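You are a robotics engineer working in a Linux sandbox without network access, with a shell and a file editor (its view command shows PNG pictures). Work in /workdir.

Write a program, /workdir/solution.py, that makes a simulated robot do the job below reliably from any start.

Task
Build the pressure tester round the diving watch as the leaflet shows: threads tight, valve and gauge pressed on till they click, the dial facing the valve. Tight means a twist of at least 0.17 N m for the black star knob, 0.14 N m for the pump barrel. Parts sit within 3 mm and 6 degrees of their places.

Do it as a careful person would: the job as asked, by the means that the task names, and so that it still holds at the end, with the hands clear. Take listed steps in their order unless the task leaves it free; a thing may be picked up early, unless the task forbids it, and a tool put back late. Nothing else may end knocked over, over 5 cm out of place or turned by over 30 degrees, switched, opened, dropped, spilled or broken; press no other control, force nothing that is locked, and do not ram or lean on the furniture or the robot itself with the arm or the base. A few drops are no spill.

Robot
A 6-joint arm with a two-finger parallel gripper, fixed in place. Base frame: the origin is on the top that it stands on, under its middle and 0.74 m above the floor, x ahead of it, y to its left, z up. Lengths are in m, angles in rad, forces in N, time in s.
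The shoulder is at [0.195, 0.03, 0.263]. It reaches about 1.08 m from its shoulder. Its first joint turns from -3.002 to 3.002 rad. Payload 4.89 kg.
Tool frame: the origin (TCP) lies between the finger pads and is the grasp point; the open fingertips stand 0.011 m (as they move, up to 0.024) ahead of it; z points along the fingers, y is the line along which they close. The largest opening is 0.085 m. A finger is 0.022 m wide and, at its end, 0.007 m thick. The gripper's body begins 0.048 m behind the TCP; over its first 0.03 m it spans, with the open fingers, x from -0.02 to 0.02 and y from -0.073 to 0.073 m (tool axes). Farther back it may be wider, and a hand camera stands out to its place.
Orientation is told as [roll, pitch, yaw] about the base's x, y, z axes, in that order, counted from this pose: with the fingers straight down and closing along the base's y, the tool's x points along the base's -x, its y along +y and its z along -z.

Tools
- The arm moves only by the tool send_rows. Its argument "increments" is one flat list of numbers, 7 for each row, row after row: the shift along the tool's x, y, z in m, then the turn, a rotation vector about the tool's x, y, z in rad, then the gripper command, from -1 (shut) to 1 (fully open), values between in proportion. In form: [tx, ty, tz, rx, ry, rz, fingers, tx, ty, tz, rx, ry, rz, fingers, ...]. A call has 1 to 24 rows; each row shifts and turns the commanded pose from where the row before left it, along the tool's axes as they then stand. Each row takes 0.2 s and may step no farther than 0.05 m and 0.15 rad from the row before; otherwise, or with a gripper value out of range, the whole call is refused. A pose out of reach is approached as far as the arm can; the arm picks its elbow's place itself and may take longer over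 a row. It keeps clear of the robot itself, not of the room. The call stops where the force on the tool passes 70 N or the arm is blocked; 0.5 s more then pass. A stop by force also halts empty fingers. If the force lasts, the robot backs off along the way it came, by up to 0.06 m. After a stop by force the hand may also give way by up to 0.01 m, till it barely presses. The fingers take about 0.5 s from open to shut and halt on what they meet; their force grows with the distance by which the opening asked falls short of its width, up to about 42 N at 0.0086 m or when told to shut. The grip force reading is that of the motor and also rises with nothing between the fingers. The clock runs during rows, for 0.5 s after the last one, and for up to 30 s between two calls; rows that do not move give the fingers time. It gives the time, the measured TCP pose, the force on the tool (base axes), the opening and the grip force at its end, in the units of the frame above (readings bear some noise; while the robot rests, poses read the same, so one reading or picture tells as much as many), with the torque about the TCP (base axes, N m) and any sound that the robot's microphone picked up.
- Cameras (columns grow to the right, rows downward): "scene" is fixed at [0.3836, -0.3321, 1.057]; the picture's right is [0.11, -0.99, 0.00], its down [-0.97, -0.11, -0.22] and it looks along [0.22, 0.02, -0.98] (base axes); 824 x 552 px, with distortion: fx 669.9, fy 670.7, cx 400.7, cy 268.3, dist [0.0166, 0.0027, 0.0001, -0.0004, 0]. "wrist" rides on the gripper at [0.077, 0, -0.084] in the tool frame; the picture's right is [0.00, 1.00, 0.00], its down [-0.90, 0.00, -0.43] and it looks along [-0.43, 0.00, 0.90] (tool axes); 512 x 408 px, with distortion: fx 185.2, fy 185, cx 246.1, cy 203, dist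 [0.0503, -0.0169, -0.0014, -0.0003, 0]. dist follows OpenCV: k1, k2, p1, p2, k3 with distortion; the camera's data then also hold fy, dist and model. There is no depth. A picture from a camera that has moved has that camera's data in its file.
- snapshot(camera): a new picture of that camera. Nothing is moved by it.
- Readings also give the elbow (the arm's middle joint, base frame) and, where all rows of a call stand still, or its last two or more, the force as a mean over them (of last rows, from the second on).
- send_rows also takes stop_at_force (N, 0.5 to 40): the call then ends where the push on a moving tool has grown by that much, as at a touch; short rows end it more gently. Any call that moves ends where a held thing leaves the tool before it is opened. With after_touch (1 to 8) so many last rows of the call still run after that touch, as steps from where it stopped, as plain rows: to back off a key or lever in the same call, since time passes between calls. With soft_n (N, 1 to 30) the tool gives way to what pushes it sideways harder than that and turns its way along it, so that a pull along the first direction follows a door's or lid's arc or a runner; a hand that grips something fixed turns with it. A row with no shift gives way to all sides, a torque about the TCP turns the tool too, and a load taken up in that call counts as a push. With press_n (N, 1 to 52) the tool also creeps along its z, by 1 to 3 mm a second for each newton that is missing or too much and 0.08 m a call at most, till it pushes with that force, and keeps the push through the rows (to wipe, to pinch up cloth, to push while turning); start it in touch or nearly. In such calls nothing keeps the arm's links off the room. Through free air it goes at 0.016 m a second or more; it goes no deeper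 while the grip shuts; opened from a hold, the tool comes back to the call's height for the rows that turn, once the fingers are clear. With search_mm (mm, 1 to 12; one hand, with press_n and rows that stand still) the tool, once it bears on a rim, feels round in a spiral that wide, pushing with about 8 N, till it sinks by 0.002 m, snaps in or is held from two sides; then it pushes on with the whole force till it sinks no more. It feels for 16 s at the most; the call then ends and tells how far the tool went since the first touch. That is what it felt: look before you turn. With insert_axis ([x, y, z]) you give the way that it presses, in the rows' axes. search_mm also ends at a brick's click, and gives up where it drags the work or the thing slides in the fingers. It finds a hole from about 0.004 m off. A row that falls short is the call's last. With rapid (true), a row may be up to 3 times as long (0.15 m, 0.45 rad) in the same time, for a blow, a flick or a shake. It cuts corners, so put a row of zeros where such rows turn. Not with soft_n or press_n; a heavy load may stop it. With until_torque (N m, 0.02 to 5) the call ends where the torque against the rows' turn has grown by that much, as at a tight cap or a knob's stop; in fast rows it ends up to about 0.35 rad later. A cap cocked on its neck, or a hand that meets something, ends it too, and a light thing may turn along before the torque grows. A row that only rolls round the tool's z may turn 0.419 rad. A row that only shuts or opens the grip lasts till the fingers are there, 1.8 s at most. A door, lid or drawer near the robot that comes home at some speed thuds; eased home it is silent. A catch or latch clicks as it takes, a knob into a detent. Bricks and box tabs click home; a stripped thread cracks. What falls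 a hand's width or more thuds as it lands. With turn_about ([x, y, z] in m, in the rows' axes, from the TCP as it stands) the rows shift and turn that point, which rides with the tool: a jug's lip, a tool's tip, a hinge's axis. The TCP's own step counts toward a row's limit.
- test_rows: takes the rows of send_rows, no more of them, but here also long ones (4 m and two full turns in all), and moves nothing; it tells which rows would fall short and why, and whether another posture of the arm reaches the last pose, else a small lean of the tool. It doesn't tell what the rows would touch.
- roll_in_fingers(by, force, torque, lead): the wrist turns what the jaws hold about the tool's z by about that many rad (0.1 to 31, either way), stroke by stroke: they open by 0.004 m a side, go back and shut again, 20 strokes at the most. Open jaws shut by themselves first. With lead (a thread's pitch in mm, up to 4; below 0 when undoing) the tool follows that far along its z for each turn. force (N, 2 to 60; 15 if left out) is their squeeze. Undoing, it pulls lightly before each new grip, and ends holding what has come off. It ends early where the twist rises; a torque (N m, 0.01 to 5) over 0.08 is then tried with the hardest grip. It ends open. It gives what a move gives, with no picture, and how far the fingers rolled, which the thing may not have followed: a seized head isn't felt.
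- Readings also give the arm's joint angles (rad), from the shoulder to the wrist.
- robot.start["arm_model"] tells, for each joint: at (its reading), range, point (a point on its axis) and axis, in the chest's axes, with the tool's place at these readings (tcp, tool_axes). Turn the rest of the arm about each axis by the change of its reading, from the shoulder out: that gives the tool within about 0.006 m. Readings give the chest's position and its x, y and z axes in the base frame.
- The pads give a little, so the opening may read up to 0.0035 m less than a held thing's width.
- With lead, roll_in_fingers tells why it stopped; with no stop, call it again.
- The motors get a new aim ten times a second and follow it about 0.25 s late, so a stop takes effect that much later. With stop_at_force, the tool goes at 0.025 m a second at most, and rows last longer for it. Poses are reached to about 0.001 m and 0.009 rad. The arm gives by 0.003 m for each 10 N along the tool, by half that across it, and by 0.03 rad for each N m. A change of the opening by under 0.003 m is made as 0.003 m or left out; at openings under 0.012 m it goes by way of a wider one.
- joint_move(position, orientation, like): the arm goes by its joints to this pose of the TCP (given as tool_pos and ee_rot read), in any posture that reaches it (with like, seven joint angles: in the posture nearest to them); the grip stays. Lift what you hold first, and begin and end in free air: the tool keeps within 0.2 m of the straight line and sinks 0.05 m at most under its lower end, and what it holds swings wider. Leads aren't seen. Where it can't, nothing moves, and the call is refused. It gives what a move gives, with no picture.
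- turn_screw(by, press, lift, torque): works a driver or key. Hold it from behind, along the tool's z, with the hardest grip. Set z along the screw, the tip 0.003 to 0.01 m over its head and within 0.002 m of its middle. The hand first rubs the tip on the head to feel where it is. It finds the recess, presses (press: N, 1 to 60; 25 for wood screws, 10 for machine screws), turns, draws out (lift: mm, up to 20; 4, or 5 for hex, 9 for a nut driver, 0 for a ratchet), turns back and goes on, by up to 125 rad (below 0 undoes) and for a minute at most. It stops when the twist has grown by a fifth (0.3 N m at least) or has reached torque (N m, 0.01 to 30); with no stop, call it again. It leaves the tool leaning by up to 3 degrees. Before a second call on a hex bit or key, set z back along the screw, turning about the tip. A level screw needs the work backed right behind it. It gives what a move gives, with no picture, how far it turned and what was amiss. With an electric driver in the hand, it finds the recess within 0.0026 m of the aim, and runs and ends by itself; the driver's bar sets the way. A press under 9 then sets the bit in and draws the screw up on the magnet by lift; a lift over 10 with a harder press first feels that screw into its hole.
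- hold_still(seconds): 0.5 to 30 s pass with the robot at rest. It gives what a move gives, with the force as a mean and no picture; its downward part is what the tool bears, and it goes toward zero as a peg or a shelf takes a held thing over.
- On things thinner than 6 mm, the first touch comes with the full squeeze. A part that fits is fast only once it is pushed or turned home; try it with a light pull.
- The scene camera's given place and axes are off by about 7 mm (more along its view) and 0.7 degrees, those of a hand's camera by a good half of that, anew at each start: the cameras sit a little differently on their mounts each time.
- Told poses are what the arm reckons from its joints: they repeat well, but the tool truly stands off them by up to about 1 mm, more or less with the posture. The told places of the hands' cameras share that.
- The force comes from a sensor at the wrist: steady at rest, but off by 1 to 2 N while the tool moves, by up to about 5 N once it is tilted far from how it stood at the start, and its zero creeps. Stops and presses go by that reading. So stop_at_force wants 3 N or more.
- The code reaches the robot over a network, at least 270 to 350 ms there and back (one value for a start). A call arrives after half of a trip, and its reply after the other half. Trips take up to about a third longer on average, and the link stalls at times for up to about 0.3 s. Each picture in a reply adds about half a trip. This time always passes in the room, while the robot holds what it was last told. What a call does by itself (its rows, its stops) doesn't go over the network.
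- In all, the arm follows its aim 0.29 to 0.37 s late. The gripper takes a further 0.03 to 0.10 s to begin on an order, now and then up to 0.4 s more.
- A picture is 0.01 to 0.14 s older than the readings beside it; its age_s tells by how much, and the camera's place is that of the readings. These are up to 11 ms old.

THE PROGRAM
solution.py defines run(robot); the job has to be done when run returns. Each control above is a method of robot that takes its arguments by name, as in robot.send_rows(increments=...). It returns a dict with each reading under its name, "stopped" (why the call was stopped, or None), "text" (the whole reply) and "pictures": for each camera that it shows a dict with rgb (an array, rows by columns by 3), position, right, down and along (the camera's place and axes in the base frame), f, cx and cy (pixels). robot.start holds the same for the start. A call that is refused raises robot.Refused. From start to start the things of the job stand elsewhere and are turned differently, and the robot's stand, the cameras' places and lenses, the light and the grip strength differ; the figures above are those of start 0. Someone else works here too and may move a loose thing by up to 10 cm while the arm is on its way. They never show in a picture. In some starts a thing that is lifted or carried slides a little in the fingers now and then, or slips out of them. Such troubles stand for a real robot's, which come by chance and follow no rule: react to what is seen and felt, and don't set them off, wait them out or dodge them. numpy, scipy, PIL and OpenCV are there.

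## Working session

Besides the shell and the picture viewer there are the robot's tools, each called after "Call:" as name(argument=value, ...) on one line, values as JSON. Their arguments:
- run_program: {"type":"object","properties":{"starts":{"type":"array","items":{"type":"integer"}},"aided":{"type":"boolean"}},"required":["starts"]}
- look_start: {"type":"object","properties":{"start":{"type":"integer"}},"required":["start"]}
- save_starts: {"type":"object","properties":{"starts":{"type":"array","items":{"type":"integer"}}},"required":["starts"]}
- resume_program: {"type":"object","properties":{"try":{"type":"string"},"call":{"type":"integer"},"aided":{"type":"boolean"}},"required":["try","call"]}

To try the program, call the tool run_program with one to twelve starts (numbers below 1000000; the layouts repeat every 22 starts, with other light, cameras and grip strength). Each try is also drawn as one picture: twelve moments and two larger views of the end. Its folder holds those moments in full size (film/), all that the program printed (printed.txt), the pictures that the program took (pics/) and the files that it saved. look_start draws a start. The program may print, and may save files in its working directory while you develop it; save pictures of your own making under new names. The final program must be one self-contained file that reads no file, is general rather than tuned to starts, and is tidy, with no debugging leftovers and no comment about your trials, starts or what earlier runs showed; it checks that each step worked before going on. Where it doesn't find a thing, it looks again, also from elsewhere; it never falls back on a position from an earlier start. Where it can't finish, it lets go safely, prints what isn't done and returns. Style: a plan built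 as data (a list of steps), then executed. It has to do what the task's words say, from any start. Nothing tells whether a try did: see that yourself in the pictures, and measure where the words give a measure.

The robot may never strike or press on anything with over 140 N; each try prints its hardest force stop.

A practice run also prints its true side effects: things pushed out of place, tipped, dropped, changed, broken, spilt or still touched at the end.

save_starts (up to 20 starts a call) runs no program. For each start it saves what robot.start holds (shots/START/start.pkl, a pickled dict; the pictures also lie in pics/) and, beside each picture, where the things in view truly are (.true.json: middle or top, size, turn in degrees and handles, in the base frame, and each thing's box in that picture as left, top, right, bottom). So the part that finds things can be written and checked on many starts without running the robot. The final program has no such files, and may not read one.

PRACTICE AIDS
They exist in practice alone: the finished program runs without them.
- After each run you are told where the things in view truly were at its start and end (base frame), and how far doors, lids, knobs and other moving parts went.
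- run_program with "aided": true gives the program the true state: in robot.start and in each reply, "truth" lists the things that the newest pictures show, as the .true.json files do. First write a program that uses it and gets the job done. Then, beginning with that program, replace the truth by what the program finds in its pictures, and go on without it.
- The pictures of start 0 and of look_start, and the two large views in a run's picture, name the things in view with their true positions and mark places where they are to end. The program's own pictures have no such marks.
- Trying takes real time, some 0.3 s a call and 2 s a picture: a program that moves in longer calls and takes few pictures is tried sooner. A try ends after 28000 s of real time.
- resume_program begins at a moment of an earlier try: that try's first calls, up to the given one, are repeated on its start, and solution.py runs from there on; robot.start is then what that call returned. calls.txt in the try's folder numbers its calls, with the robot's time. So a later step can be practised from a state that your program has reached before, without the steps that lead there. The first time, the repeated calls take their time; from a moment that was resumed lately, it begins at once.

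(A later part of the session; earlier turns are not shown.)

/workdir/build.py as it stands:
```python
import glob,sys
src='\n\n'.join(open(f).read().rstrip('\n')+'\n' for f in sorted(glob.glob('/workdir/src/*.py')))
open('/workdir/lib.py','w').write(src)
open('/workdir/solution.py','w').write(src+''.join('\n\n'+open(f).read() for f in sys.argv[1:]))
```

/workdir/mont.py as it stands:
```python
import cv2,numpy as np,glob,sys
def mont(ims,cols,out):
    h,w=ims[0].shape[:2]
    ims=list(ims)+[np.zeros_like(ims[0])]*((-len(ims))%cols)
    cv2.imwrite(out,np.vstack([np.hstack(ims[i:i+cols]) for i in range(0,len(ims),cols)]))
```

```bash
cd /workdir; python3 build.py; wc -l solution.py; cp -r src src_v11; cp solution.py final_v11.py; diff final_v10.py solution.py; python3 -c "import ast;ast.parse(open('solution.py').read())"; grep -n "devhook\|open(\|truth" solution.py | head
```

```text
2585 solution.py
31a32,35
> class Stuck(Trouble):
>     """A part does not come away under a light pull."""
> 
> 
1943c1947
<             raise Trouble(f"the {kind.name} is stuck")
---
>             raise Stuck(f"the {kind.name} is stuck")
2304a2309,2314
>     def pick_up(self, step, views):
>         """Takes the part in a grip in which it can go to its seat."""
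>         goal, is_keyed = self.seat_on_base(step) @ shift(Z * step.stops_at * MM), step.kind.folds == 1
>         self.hand.fetch(self.part_for(step), views, goal @ (SPINS[:1] if is_keyed else SPINS))
>         self.spin = np.eye(4) if is_keyed else turn(Z, heading(inverse(self.host_of(step).pose) @ self.hand.move.goal))
> 
2307c2317
<         arm, hand, thing, host = self.arm, self.hand, self.part_for(step), self.host_of(step)
---
>         arm, thing = self.arm, self.part_for(step)
2314,2317c2324,2325
<             goal = self.seat_on_base(step) @ shift(Z * step.stops_at * MM)
<             hand.fetch(thing, views, goal @ (SPINS[:1] if step.kind.folds == 1 else SPINS))
<             self.spin = turn(Z, heading(inverse(host.pose) @ hand.move.goal)) if step.kind.folds != 1 else np.eye(4)
<         self.tool_at_seat = hand.bring(host, step.seat @ self.spin, step.entry * MM)
---
>             self.pick_up(step, views)
>         self.tool_at_seat = self.hand.bring(self.host_of(step), step.seat @ self.spin, step.entry * MM)
2399a2408,2415
>     def is_fast(self, step):
>         """Whether a part withstands a light pull. If it does not, it is now in the fingers."""
>         try:
>             self.pick_up(step, self.bench.locate(self.part_for(step)))
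>         except Stuck:
>             return True
>         return False
> 
2460c2476,2479
<         """Pushes the part on, harder and harder, till it clicks: first as it is held, then with the fingertips."""
---
>         """Pushes the part on, harder and harder, till it clicks: first as it is held, then with the fingertips.
> 
>         A click between two calls goes unheard, so a silent part is tried with a pull and then pressed once more.
>         """
2479c2498,2501
<             raise Trouble(f"the {step.kind.name} does not click")
---
>             if not (self.sits(step) and self.is_fast(step)):
>                 raise Trouble(f"the {step.kind.name} does not click")
>             self.press_on_top(thing, 52)
>             self.inspect(step)
```

Call:
run_program(starts=[330,331,332,333,334,335,336,337,338,339])

```text
start 330: the program ran to its end; ended at 2458 s after 1144 calls; force stops 0; side effects: none; picture: runs/054_start330/film.png
truly, at the start (base frame, m): tester base middle [0.546, -0.339, 0.067], turned 45.0 degrees; black seal ring middle [0.303, -0.106, 0.019], turned -40.0 degrees; watch stand middle [0.613, 0.009, 0.02], turned 136.0 degrees; diving watch middle [0.48, 0.058, 0.013], turned 119.0 degrees; clear cylinder middle [0.314, -0.003, 0.045], turned -163.0 degrees; orange lip seal middle [0.427, -0.162, 0.014], turned 136.0 degrees; chamber lid middle [0.702, -0.534, 0.021], turned 82.0 degrees; pump plunger middle [0.757, -0.131, 0.045], turned -133.0 degrees; black star knob middle [0.728, -0.092, 0.008], turned 130.0 degrees; black star knob middle [0.63, -0.222, 0.008], turned -35.0 degrees; black star knob middle [0.494, -0.247, 0.008], turned -135.0 degrees; pressure gauge middle [0.761, -0.296, 0.018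], turned -129.0 degrees; red bleed valve middle [0.833, -0.298, 0.015], turned 51.0 degrees; pump barrel middle [0.795, -0.487, 0.021], turned -31.0 degrees; seal board middle [0.405, -0.068, 0.01], turned -40.0 degrees; knob board middle [0.672, -0.148, 0.004], turned -45.0 degrees
truly, at the end (base frame, m): tester base middle [0.546, -0.339, 0.067], turned 45.0 degrees; black seal ring middle [0.523, -0.359, 0.024], turned -105.0 degrees; watch stand middle [0.523, -0.359, 0.044], turned 16.0 degrees; clear cylinder middle [0.523, -0.359, 0.067], turned 106.0 degrees; chamber lid middle [0.515, -0.351, 0.13], turned 45.0 degrees; pump plunger middle [0.593, -0.29, 0.092], turned 61.0 degrees; black star knob middle [0.568, -0.347, 0.129], turned 106.0 degrees; black star knob middle [0.512, -0.404, 0.129], turned -58.0 degrees; black star knob middle [0.491, -0.327, 0.129], turned 4.0 degrees; pressure gauge middle [0.523, -0.359, 0.171], turned 45.0 degrees; red bleed valve middle [0.542, -0.377, 0.136], turned 58.0 degrees; pump barrel middle [0.593, -0.29, 0.071], turned -36.0 degrees; knob board middle [0.672, -0.148, 0.004], turned -45.0 degrees; pump board middle [0.785, -0.391, 0.022], turned -40.0 degrees; pressure tester leaflet middle [0.83, 0.003, 0.133], turned -45.0 degrees; seal board middle [0.405, -0.068, 0.01], turned -40.0 degrees
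lay the watch on the stand: the part slipped out of the fingers
press the valve on: the part slipped out of the fingers

start 331: the program ran to its end; ended at 2403 s after 1150 calls; force stops 0; side effects: none; picture: runs/054_start331/film.png
truly, at the start (base frame, m): tester base middle [0.237, -0.58, 0.067], turned -90.0 degrees; black seal ring middle [0.21, -0.301, 0.019], turned -90.0 degrees; watch stand middle [0.325, -0.383, 0.028], turned 115.0 degrees; diving watch middle [0.301, -0.215, 0.007], turned -76.0 degrees; clear cylinder middle [0.456, -0.315, 0.046], turned 140.0 degrees; orange lip seal middle [0.356, -0.573, 0.014], turned 26.0 degrees; chamber lid middle [0.225, -0.862, 0.025], turned 72.0 degrees; pump plunger middle [0.476, -0.914, 0.045], turned 141.0 degrees; black star knob middle [0.45, -0.535, 0.008], turned 27.0 degrees; black star knob middle [0.453, -0.622, 0.008], turned 60.0 degrees; black star knob middle [0.111, -0.606, 0.008], turned -80.0 degrees; pressure gauge middle [0.155, -0.757, 0.016], turned 170.0 degrees; red bleed valve middle [0.477, -0.846, 0.007], turned 160.0 degrees; pump barrel middle [0.263, -0.76, 0.021], turned 59.0 degrees; seal board middle [0.305, -0.356, 0.01], turned -90.0 degrees; pressure tester leaflet middle [0.587, -0.588, 0.133], turned -90.0 degrees
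truly, at the end (base frame, m): tester base middle [0.238, -0.579, 0.067], turned -90.0 degrees; black seal ring middle [0.24, -0.549, 0.024], turned 30.0 degrees; watch stand middle [0.24, -0.549, 0.044], turned 131.0 degrees; diving watch middle [0.238, -0.549, 0.067], turned 91.0 degrees; clear cylinder middle [0.24, -0.549, 0.067], turned 80.0 degrees; chamber lid middle [0.252, -0.549, 0.13], turned -90.0 degrees; pump plunger middle [0.241, -0.647, 0.092], turned -24.0 degrees; black star knob middle [0.217, -0.509, 0.129], turned 40.0 degrees; black star knob middle [0.217, -0.589, 0.129], turned -170.0 degrees; black star knob middle [0.286, -0.549, 0.129], turned -160.0 degrees; pressure gauge middle [0.24, -0.549, 0.171], turned -90.0 degrees; red bleed valve middle [0.214, -0.549, 0.137], turned 92.0 degrees; pump barrel middle [0.241, -0.647, 0.071], turned 68.0 degrees; knob board middle [0.37, -0.58, 0.004], turned -90.0 degrees; pump board middle [0.305, -0.804, 0.022], turned -90.0 degrees; pressure tester leaflet middle [0.587, -0.588, 0.133], turned -90.0 degrees
lay the black ring round the boss: the part slipped out of the fingers
lay the black ring round the boss: the fingers did not shut on the black seal ring as they should
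lay the watch on the stand: the diving watch is stuck

start 332: the program ran to its end; ended at 2499 s after 1252 calls; force stops 0; side effects: none; picture: runs/054_start332/film.png
truly, at the start (base frame, m): tester base middle [0.518, -0.301, 0.067], turned -69.0 degrees; black seal ring middle [0.336, -0.03, 0.019], turned -50.0 degrees; watch stand middle [0.684, -0.123, 0.028], turned 83.0 degrees; diving watch middle [0.389, 0.053, 0.017], turned 123.0 degrees; clear cylinder middle [0.644, -0.207, 0.044], turned 96.0 degrees; orange lip seal middle [0.378, -0.139, 0.014], turned 163.0 degrees; chamber lid middle [0.678, -0.417, 0.032], turned -42.0 degrees; pump plunger middle [0.923, -0.264, 0.045], turned -23.0 degrees; black star knob middle [0.597, -0.129, 0.012], turned -86.0 degrees; black star knob middle [0.753, -0.137, 0.008], turned 45.0 degrees; black star knob middle [0.64, -0.061, 0.011], turned 91.0 degrees; pressure gauge middle [0.811, -0.325, 0.018], turned 91.0 degrees; red bleed valve middle [0.998, -0.296, 0.007], turned -118.0 degrees; pump barrel middle [0.858, -0.358, 0.021], turned -17.0 degrees
truly, at the end (base frame, m): tester base middle [0.517, -0.299, 0.067], turned -69.0 degrees; black seal ring middle [0.508, -0.27, 0.024], turned 20.0 degrees; watch stand middle [0.508, -0.27, 0.044], turned -1.0 degrees; diving watch middle [0.507, -0.271, 0.067], turned 112.0 degrees; clear cylinder middle [0.508, -0.27, 0.067], turned 73.0 degrees; chamber lid middle [0.519, -0.266, 0.13], turned -69.0 degrees; pump plunger middle [0.544, -0.362, 0.092], turned -137.0 degrees; black star knob middle [0.551, -0.254, 0.129], turned -142.0 degrees; black star knob middle [0.501, -0.315, 0.129], turned 15.0 degrees;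 black star knob middle [0.472, -0.241, 0.129], turned -167.0 degrees; pressure gauge middle [0.509, -0.27, 0.171], turned -69.0 degrees; red bleed valve middle [0.484, -0.279, 0.136], turned -133.0 degrees; pump barrel middle [0.543, -0.361, 0.071], turned -123.0 degrees; pump board middle [0.784, -0.369, 0.022], turned -51.0 degrees; knob board middle [0.672, -0.148, 0.004], turned -45.0 degrees; mainspring barrel middle [0.853, -0.559, 0.029], turned -45.0 degrees
press the valve on: the red bleed valve has been moved

start 333: the program ran to its end; ended at 6236 s after 2306 calls; force stops 0; side effects: none; picture: runs/054_start333/film.png
truly, at the start (base frame, m): tester base middle [0.244, -0.589, 0.067], turned -89.0 degrees; black seal ring middle [0.21, -0.301, 0.019], turned -90.0 degrees; watch stand middle [0.437, -0.334, 0.028], turned 30.0 degrees; diving watch middle [0.308, -0.229, 0.007], turned -50.0 degrees; clear cylinder middle [0.439, -0.439, 0.046], turned 2.0 degrees; orange lip seal middle [0.246, -0.383, 0.014], turned 75.0 degrees; chamber lid middle [0.116, -0.729, 0.017], turned 89.0 degrees; pump plunger middle [0.373, -0.698, 0.045], turned 84.0 degrees; black star knob middle [0.455, -0.642, 0.008], turned 26.0 degrees; black star knob middle [0.421, -0.573, 0.008], turned 145.0 degrees; black star knob middle [0.413, -0.497, 0.008], turned -137.0 degrees; pressure gauge middle [0.384, -0.645, 0.018], turned -149.0 degrees; red bleed valve middle [0.413, -0.919, 0.007], turned -105.0 degrees; pump barrel middle [0.417, -0.874, 0.02], turned 101.0 degrees; seal board middle [0.305, -0.356, 0.01], turned -90.0 degrees; knob board middle [0.37, -0.58, 0.004], turned -90.0 degrees
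truly, at the end (base frame, m): tester base middle [0.244, -0.589, 0.067], turned -89.0 degrees; black seal ring middle [0.245, -0.559, 0.025], turned 2.0 degrees; watch stand middle [0.245, -0.558, 0.044], turned 40.0 degrees; diving watch middle [0.244, -0.558, 0.067], turned 87.0 degrees; clear cylinder middle [0.439, -0.439, 0.046], turned 2.0 degrees; orange lip seal middle [0.246, -0.383, 0.014], turned 75.0 degrees; chamber lid middle [0.116, -0.729, 0.017], turned 89.0 degrees; pump plunger middle [0.373, -0.698, 0.045], turned 84.0 degrees; black star knob middle [0.455, -0.642, 0.008], turned 26.0 degrees; black star knob middle [0.421, -0.573, 0.008], turned 145.0 degrees; black star knob middle [0.413, -0.497, 0.008], turned -137.0 degrees; pressure gauge middle [0.384, -0.645, 0.018], turned -149.0 degrees; red bleed valve middle [0.413, -0.919, 0.007], turned -105.0 degrees; pump barrel middle [0.417, -0.874, 0.02], turned 101.0 degrees; knob board middle [0.37, -0.58, 0.004], turned -90.0 degrees; pump board middle [0.305, -0.804, 0.022], turned -90.0 degrees
lay the watch on the stand: the diving watch does not sit right
lay the watch on the stand: the diving watch was not found
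lay the watch on the stand: the diving watch was not found
lay the watch on the stand: the diving watch was not found
lay the watch on the stand: the diving watch was not found
lay the watch on the stand: the diving watch was not found
lay the watch on the stand: the diving watch was not found
lay the watch on the stand: the diving watch was not found
lay the watch on the stand: the diving watch was not found
lay the watch on the stand: the diving watch was not found
lay the watch on the stand: the diving watch was not found
lay the watch on the stand: the diving watch was not found
Not done: lay the watch on the stand; set the cylinder on the black ring; check that the watch still lies on the stand; set the lip seal into the cylinder; lower the lid over the rods; run knob 1 down its rod; run knob 2 down its rod; run knob 3 down its rod; turn knob 3 till it bears; turn knob 2 till it bears; tighten knob 1; tighten knob 3; tighten knob 2; tighten knob 1; check that knob 1 is down; check that knob 2 is down; check that knob 3 is down; check that the lid is level; press the valve on; have the pump barrel within reach; have the plunger within reach; press the gauge on, its dial facing the valve; screw the pump barrel onto its stud; tighten the pump barrel; check that the pump barrel is down; slide the plunger into the barrel

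start 334: the program ran to its end; ended at 2332 s after 1157 calls; force stops 1, the hardest at 70 N; side effects: none; picture: runs/054_start334/film.png
truly, at the start (base frame, m): tester base middle [0.243, 0.578, 0.067], turned 45.0 degrees; black seal ring middle [0.095, 0.315, 0.019], turned 58.0 degrees; diving watch middle [0.108, 0.6, 0.015], turned -91.0 degrees; clear cylinder middle [0.039, 0.506, 0.048], turned -89.0 degrees; orange lip seal middle [0.37, 0.515, 0.006], turned -130.0 degrees; chamber lid middle [0.311, 0.831, 0.025], turned -65.0 degrees; pump plunger middle [0.324, 0.973, 0.045], turned -154.0 degrees; black star knob middle [0.323, 0.417, 0.008], turned -44.0 degrees; black star knob middle [0.155, 0.672, 0.016], turned 130.0 degrees; black star knob middle [0.061, 0.693, 0.008], turned -39.0 degrees; pressure gauge middle [0.419, 0.614, 0.01], turned -164.0 degrees; red bleed valve middle [0.153, 0.778, 0.007], turned -69.0 degrees; pump barrel middle [0.546, 0.6, 0.013], turned -74.0 degrees; seal board middle [0.045, 0.412, 0.01], turned 58.0 degrees; knob board middle [0.128, 0.658, 0.004], turned 46.0 degrees; pump board middle [0.336, 0.789, 0.022], turned 44.0 degrees
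truly, at the end (base frame, m): tester base middle [0.243, 0.578, 0.067], turned 45.0 degrees; black seal ring middle [0.22, 0.558, 0.024], turned 134.0 degrees; watch stand middle [0.22, 0.558, 0.044], turned -129.0 degrees; diving watch middle [0.221, 0.556, 0.067], turned -136.0 degrees; clear cylinder middle [0.22, 0.559, 0.067], turned 16.0 degrees; chamber lid middle [0.212, 0.567, 0.13], turned 45.0 degrees; pump plunger middle [0.29, 0.627, 0.092], turned 118.0 degrees; black star knob middle [0.208, 0.514, 0.129], turned 79.0 degrees; black star knob middle [0.187, 0.591, 0.129], turned -89.0 degrees; black star knob middle [0.264, 0.57, 0.129], turned -106.0 degrees; pressure gauge middle [0.22, 0.559, 0.171], turned 44.0 degrees; red bleed valve middle [0.238, 0.54, 0.136], turned -136.0 degrees; pump barrel middle [0.29, 0.627, 0.071], turned -9.0 degrees; pump board middle [0.336, 0.789, 0.022], turned 44.0 degrees; knob board middle [0.128, 0.658, 0.004], turned 46.0 degrees; pressure tester leaflet middle [0.001, 0.827, 0.133], turned 45.0 degrees
slide the plunger into the barrel: the part slipped out of the fingers

start 335: the program ran to its end; ended at 2236 s after 1098 calls; force stops 0; side effects: none; picture: runs/054_start335/film.png
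truly, at the start (base frame, m): tester base middle [0.237, -0.48, 0.067], turned -90.0 degrees; black seal ring middle [0.226, -0.152, 0.019], turned -92.0 degrees; watch stand middle [0.437, -0.285, 0.028], turned -14.0 degrees; diving watch middle [0.354, -0.32, 0.011], turned 24.0 degrees; clear cylinder middle [0.438, -0.167, 0.048], turned 46.0 degrees; orange lip seal middle [0.086, -0.314, 0.006], turned 38.0 degrees; chamber lid middle [0.316, -0.743, 0.029], turned -5.0 degrees; pump plunger middle [0.406, -0.676, 0.053], turned -11.0 degrees; black star knob middle [0.045, -0.538, 0.008], turned 83.0 degrees; black star knob middle [0.132, -0.577, 0.008], turned 57.0 degrees; black star knob middle [0.438, -0.586, 0.008], turned 71.0 degrees; pressure gauge middle [0.103, -0.473, 0.01], turned 105.0 degrees; red bleed valve middle [0.331, -0.819, 0.013], turned -53.0 degrees; pump barrel middle [0.343, -0.633, 0.019], turned 36.0 degrees; knob board middle [0.37, -0.48, 0.004], turned -90.0 degrees; pump board middle [0.31, -0.719, 0.022], turned -89.0 degrees
truly, at the end (base frame, m): tester base middle [0.235, -0.478, 0.067], turned -92.0 degrees; black seal ring middle [0.238, -0.448, 0.024], turned -30.0 degrees; watch stand middle [0.238, -0.448, 0.044], turned 95.0 degrees; diving watch middle [0.237, -0.448, 0.067], turned 87.0 degrees; clear cylinder middle [0.238, -0.448, 0.067], turned 154.0 degrees; chamber lid middle [0.249, -0.448, 0.13], turned -92.0 degrees; pump plunger middle [0.235, -0.546, 0.092], turned 166.0 degrees; black star knob middle [0.216, -0.407, 0.129], turned 28.0 degrees; black star knob middle [0.283, -0.449, 0.129], turned -3.0 degrees; black star knob middle [0.213, -0.487, 0.129], turned 11.0 degrees; pressure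 gauge middle [0.238, -0.448, 0.171], turned -92.0 degrees; red bleed valve middle [0.212, -0.447, 0.136], turned 135.0 degrees; pump barrel middle [0.235, -0.546, 0.071], turned -24.0 degrees; knob board middle [0.37, -0.48, 0.004], turned -90.0 degrees; pump board middle [0.31, -0.719, 0.022], turned -89.0 degrees; pressure tester leaflet middle [0.58, -0.462, 0.133], turned -89.0 degrees
lay the watch on the stand: the diving watch does not go in
set the cylinder on the black ring: the part slipped out of the fingers

start 336: the program ran to its end; ended at 2310 s after 1149 calls; force stops 0; side effects: none; picture: runs/054_start336/film.png
truly, at the start (base frame, m): tester base middle [0.139, -0.562, 0.067], turned -167.0 degrees; black seal ring middle [0.126, -0.294, 0.019], turned -83.0 degrees; watch stand middle [0.317, -0.279, 0.028], turned -67.0 degrees; diving watch middle [0.326, -0.497, 0.009], turned -168.0 degrees; clear cylinder middle [0.341, -0.416, 0.048], turned -97.0 degrees; orange lip seal middle [0.146, -0.424, 0.014], turned 31.0 degrees; chamber lid middle [0.285, -0.771, 0.032], turned -85.0 degrees; pump plunger middle [0.294, -0.877, 0.053], turned 156.0 degrees; black star knob middle [0.429, -0.584, 0.008], turned 87.0 degrees; black star knob middle [0.389, -0.516, 0.016], turned 127.0 degrees; black star knob middle [0.291, -0.61, 0.008], turned -81.0 degrees; pressure gauge middle [0.425, -0.682, 0.013], turned -3.0 degrees; red bleed valve middle [0.472, -0.799, 0.007], turned -33.0 degrees; pump barrel middle [0.156, -0.682, 0.012], turned 90.0 degrees; seal board middle [0.227, -0.337, 0.01], turned -83.0 degrees
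truly, at the end (base frame, m): tester base middle [0.139, -0.559, 0.067], turned -169.0 degrees; black seal ring middle [0.169, -0.556, 0.024], turned -67.0 degrees; watch stand middle [0.169, -0.555, 0.044], turned -101.0 degrees; diving watch middle [0.169, -0.554, 0.067], turned 9.0 degrees; clear cylinder middle [0.168, -0.555, 0.067], turned -145.0 degrees; chamber lid middle [0.171, -0.567, 0.13], turned -169.0 degrees; pump plunger middle [0.072, -0.574, 0.092], turned 139.0 degrees; black star knob middle [0.125, -0.541, 0.129], turned 16.0 degrees; black star knob middle [0.178, -0.601, 0.129], turned -7.0 degrees; pressure gauge middle [0.168, -0.556, 0.171], turned -170.0 degrees; red bleed valve middle [0.164, -0.53, 0.137], turned 127.0 degrees; pump barrel middle [0.073, -0.574, 0.071], turned -170.0 degrees; pump board middle [0.266, -0.796, 0.022], turned -90.0 degrees; knob board middle [0.371, -0.58, 0.004], turned -91.0 degrees; seal board middle [0.227, -0.337, 0.01], turned -83.0 degrees
lay the black ring round the boss: the part slipped out of the fingers
screw the pump barrel onto its stud: the part slipped out of the fingers

start 337: the program ran to its end; ended at 2579 s after 1026 calls; force stops 0; side effects: none; picture: runs/054_start337/film.png
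truly, at the start (base frame, m): tester base middle [0.578, -0.243, 0.067], turned -45.0 degrees; black seal ring middle [0.305, -0.082, 0.019], turned -32.0 degrees; watch stand middle [0.615, -0.047, 0.02], turned -147.0 degrees; diving watch middle [0.345, -0.171, 0.012], turned 25.0 degrees; clear cylinder middle [0.49, 0.02, 0.048], turned -32.0 degrees; orange lip seal middle [0.408, 0.091, 0.014], turned 68.0 degrees; chamber lid middle [0.775, -0.281, 0.033], turned -159.0 degrees; pump plunger middle [0.919, -0.27, 0.045], turned 130.0 degrees; black star knob middle [0.664, -0.149, 0.016], turned 9.0 degrees; black star knob middle [0.79, -0.158, 0.008], turned 176.0 degrees; black star knob middle [0.499, -0.32, 0.008], turned -60.0 degrees; pressure gauge middle [0.693, -0.085, 0.01], turned 73.0 degrees; red bleed valve middle [0.634, -0.199, 0.007], turned -126.0 degrees; pump barrel middle [0.563, -0.424, 0.013], turned -180.0 degrees; seal board middle [0.403, -0.031, 0.01], turned -32.0 degrees; knob board middle [0.659, -0.151, 0.004], turned -47.0 degrees
truly, at the end (base frame, m): tester base middle [0.577, -0.242, 0.067], turned -46.0 degrees; black seal ring middle [0.557, -0.219, 0.024], turned 48.0 degrees; watch stand middle [0.557, -0.219, 0.044], turned 2.0 degrees; diving watch middle [0.555, -0.221, 0.067], turned 132.0 degrees; clear cylinder middle [0.557, -0.219, 0.067], turned -108.0 degrees; chamber lid middle [0.566, -0.211, 0.13], turned -46.0 degrees; pump plunger middle [0.919, -0.27, 0.045], turned 130.0 degrees; black star knob middle [0.513, -0.207, 0.129], turned 146.0 degrees; black star knob middle [0.569, -0.264, 0.129], turned 105.0 degrees; black star knob middle [0.59, -0.187, 0.129], turned 126.0 degrees; pressure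 gauge middle [0.693, -0.085, 0.01], turned 73.0 degrees; red bleed valve middle [0.642, -0.21, 0.007], turned -145.0 degrees; pump barrel middle [0.563, -0.424, 0.013], turned -180.0 degrees; knob board middle [0.659, -0.151, 0.004], turned -47.0 degrees; pump board middle [0.784, -0.353, 0.022], turned -45.0 degrees; pressure tester leaflet middle [0.821, 0.0, 0.133], turned -45.0 degrees
press the valve on: no grip on the red bleed valve was found
press the valve on: no grip on the red bleed valve was found
press the valve on: no grip on the red bleed valve was found
press the valve on: no grip on the red bleed valve was found
press the valve on: no grip on the red bleed valve was found
press the valve on: no grip on the red bleed valve was found
press the valve on: no grip on the red bleed valve was found
press the valve on: no grip on the red bleed valve was found
press the valve on: no grip on the red bleed valve was found
press the valve on: no grip on the red bleed valve was found
press the valve on: no grip on the red bleed valve was found
press the valve on: no grip on the red bleed valve was found
Not done: press the valve on; have the pump barrel within reach; have the plunger within reach; press the gauge on, its dial facing the valve; screw the pump barrel onto its stud; tighten the pump barrel; check that the pump barrel is down; slide the plunger into the barrel

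start 338: the program ran to its end; ended at 2506 s after 1224 calls; force stops 1, the hardest at 70 N; side effects: none; picture: runs/054_start338/film.png
truly, at the start (base frame, m): tester base middle [0.536, -0.287, 0.067], turned -159.0 degrees; black seal ring middle [0.294, -0.014, 0.019], turned -70.0 degrees; watch stand middle [0.453, 0.023, 0.028], turned 84.0 degrees; diving watch middle [0.413, 0.089, 0.01], turned -40.0 degrees; clear cylinder middle [0.503, -0.045, 0.048], turned -70.0 degrees; orange lip seal middle [0.406, -0.069, 0.014], turned -147.0 degrees; chamber lid middle [0.761, -0.504, 0.024], turned 46.0 degrees; pump plunger middle [0.651, -0.457, 0.053], turned -31.0 degrees; black star knob middle [0.587, -0.103, 0.011], turned 67.0 degrees; black star knob middle [0.683, -0.093, 0.012], turned 149.0 degrees; black star knob middle [0.662, -0.16, 0.016], turned -86.0 degrees; pressure gauge middle [0.807, -0.335, 0.043], turned 33.0 degrees; red bleed valve middle [0.627, -0.406, 0.015], turned -50.0 degrees; pump barrel middle [0.805, -0.272, 0.019], turned -29.0 degrees
truly, at the end (base frame, m): tester base middle [0.533, -0.287, 0.067], turned -158.0 degrees; black seal ring middle [0.562, -0.278, 0.024], turned -90.0 degrees; watch stand middle [0.562, -0.278, 0.044], turned 30.0 degrees; diving watch middle [0.561, -0.277, 0.067], turned 21.0 degrees; clear cylinder middle [0.562, -0.278, 0.067], turned -139.0 degrees; chamber lid middle [0.566, -0.289, 0.13], turned -158.0 degrees; pump plunger middle [0.471, -0.315, 0.092], turned 95.0 degrees; black star knob middle [0.59, -0.242, 0.129], turned -75.0 degrees; black star knob middle [0.516, -0.272, 0.129], turned 64.0 degrees; black star knob middle [0.579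, -0.321, 0.129], turned -101.0 degrees; pressure gauge middle [0.562, -0.279, 0.171], turned -158.0 degrees; red bleed valve middle [0.552, -0.255, 0.136], turned 30.0 degrees; pump barrel middle [0.471, -0.315, 0.071], turned -56.0 degrees; knob board middle [0.675, -0.15, 0.004], turned -35.0 degrees; seal board middle [0.402, -0.033, 0.01], turned -70.0 degrees; pump board middle [0.739, -0.382, 0.022], turned -47.0 degrees
lay the black ring round the boss: the black seal ring met something on its way down
lay the black ring round the boss: the black seal ring met something on its way down
run knob 3 down its rod: the part slipped out of the fingers

start 339: the program ran to its end; ended at 2343 s after 1122 calls; force stops 0; side effects: none; picture: runs/054_start339/film.png
truly, at the start (base frame, m): tester base middle [0.782, 0.242, 0.067], turned 0.0 degrees; black seal ring middle [0.501, 0.21, 0.019], turned 0.0 degrees; watch stand middle [0.434, 0.398, 0.02], turned 133.0 degrees; diving watch middle [0.427, 0.251, 0.007], turned -74.0 degrees; clear cylinder middle [0.572, 0.415, 0.048], turned -31.0 degrees; orange lip seal middle [0.654, 0.084, 0.006], turned -180.0 degrees; chamber lid middle [1.065, 0.168, 0.024], turned -85.0 degrees; pump plunger middle [0.923, 0.276, 0.053], turned 21.0 degrees; black star knob middle [0.819, 0.11, 0.008], turned -71.0 degrees; black star knob middle [0.735, 0.436, 0.008], turned 175.0 degrees; black star knob middle [0.688, 0.435, 0.008], turned 97.0 degrees; pressure gauge middle [0.811, 0.046, 0.01], turned 103.0 degrees; red bleed valve middle [0.797, 0.33, 0.011], turned -120.0 degrees; pump barrel middle [1.028, 0.343, 0.021], turned 72.0 degrees
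truly, at the end (base frame, m): tester base middle [0.781, 0.242, 0.067], turned -1.0 degrees; black seal ring middle [0.752, 0.245, 0.024], turned 150.0 degrees; diving watch middle [0.752, 0.243, 0.067], turned -178.0 degrees; clear cylinder middle [0.752, 0.245, 0.067], turned 12.0 degrees; chamber lid middle [0.752, 0.257, 0.13], turned -1.0 degrees; pump plunger middle [0.85, 0.243, 0.092], turned -172.0 degrees; black star knob middle [0.752, 0.291, 0.129], turned 8.0 degrees; black star knob middle [0.711, 0.223, 0.129], turned -49.0 degrees; black star knob middle [0.791, 0.221, 0.129], turned 33.0 degrees; pressure gauge middle [0.752, 0.246, 0.171], turned -2.0 degrees; red bleed valve middle [0.751, 0.22, 0.136], turned -88.0 degrees; pump barrel middle [0.849, 0.243, 0.071], turned -90.0 degrees; knob board middle [0.78, 0.37, 0.004], turned 0.0 degrees; pump board middle [1.018, 0.315, 0.022], turned -3.0 degrees; pressure tester leaflet middle [0.789, 0.581, 0.133], turned 1.0 degrees; seal board middle [0.556, 0.305, 0.01], turned 0.0 degrees
```

```bash
cd /workdir; ls runs | tail -12; ls src; wc -l src/*; ls runs/054_start333; ls runs/054_start333/pics | wc -l; cat exp/tl.py; cat exp/t89.py
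```

```text
053_start326
053_start328
054_start330
054_start331
054_start332
054_start333
054_start334
054_start335
054_start336
054_start337
054_start338
054_start339
00_head.py
10_solid.py
20_robot.py
25_arm.py
30_parts.py
40_view.py
45_search.py
50_grips.py
55_bench.py
60_handling.py
65_screwing.py
70_job.py
   122 src/00_head.py
   206 src/10_solid.py
   142 src/20_robot.py
   224 src/25_arm.py
    97 src/30_parts.py
   251 src/40_view.py
   154 src/45_search.py
   237 src/50_grips.py
   374 src/55_bench.py
   249 src/60_handling.py
   124 src/65_screwing.py
   383 src/70_job.py
  2563 total
calls.txt
film
film.png
pics
printed.txt
solution.py
2090
import json,glob,os,sys
run,a,b=sys.argv[1],float(sys.argv[2]),float(sys.argv[3])
calls=[l.split() for l in open(f'runs/{run}/calls.txt')]
snaps=[c for c in calls if c[3]=='snapshot']
files=sorted((f for f in glob.glob(f'runs/{run}/pics/*.json') if not os.path.basename(f).startswith('000_')),key=lambda f:int(os.path.basename(f).split('_')[0]))
print(' '.join(f"{c[0]}:{float(c[1]):.0f}({p[0]:.2f},{p[1]:.2f},{p[2]:.2f})" for c,f in zip(snaps,files) for p in [json.load(open(f))['position']] if a<float(c[1])<b))
import sys,glob,os,cv2,json
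sys.path.insert(0,'/workdir')
from mont import mont
run=sys.argv[1]; want=[int(a) for a in sys.argv[2:]]
calls=[int(l.split()[0]) for l in open(f'runs/{run}/calls.txt') if 'snapshot' in l]
files=sorted((f for f in glob.glob(f'runs/{run}/pics/*.png') if not os.path.basename(f).startswith('000_')),key=lambda f:int(os.path.basename(f).split('_')[0]))
print(len(calls),len(files))
ims=[]
for c in want:
    f=files[calls.index(c)]; im=cv2.imread(f); print(c,f,json.load(open(f[:-3]+'json'))['position'])
    cv2.putText(im,str(c),(5,25),0,0.9,(0,255,255),2); ims.append(im)
mont(ims,3,'v/m.png')
```

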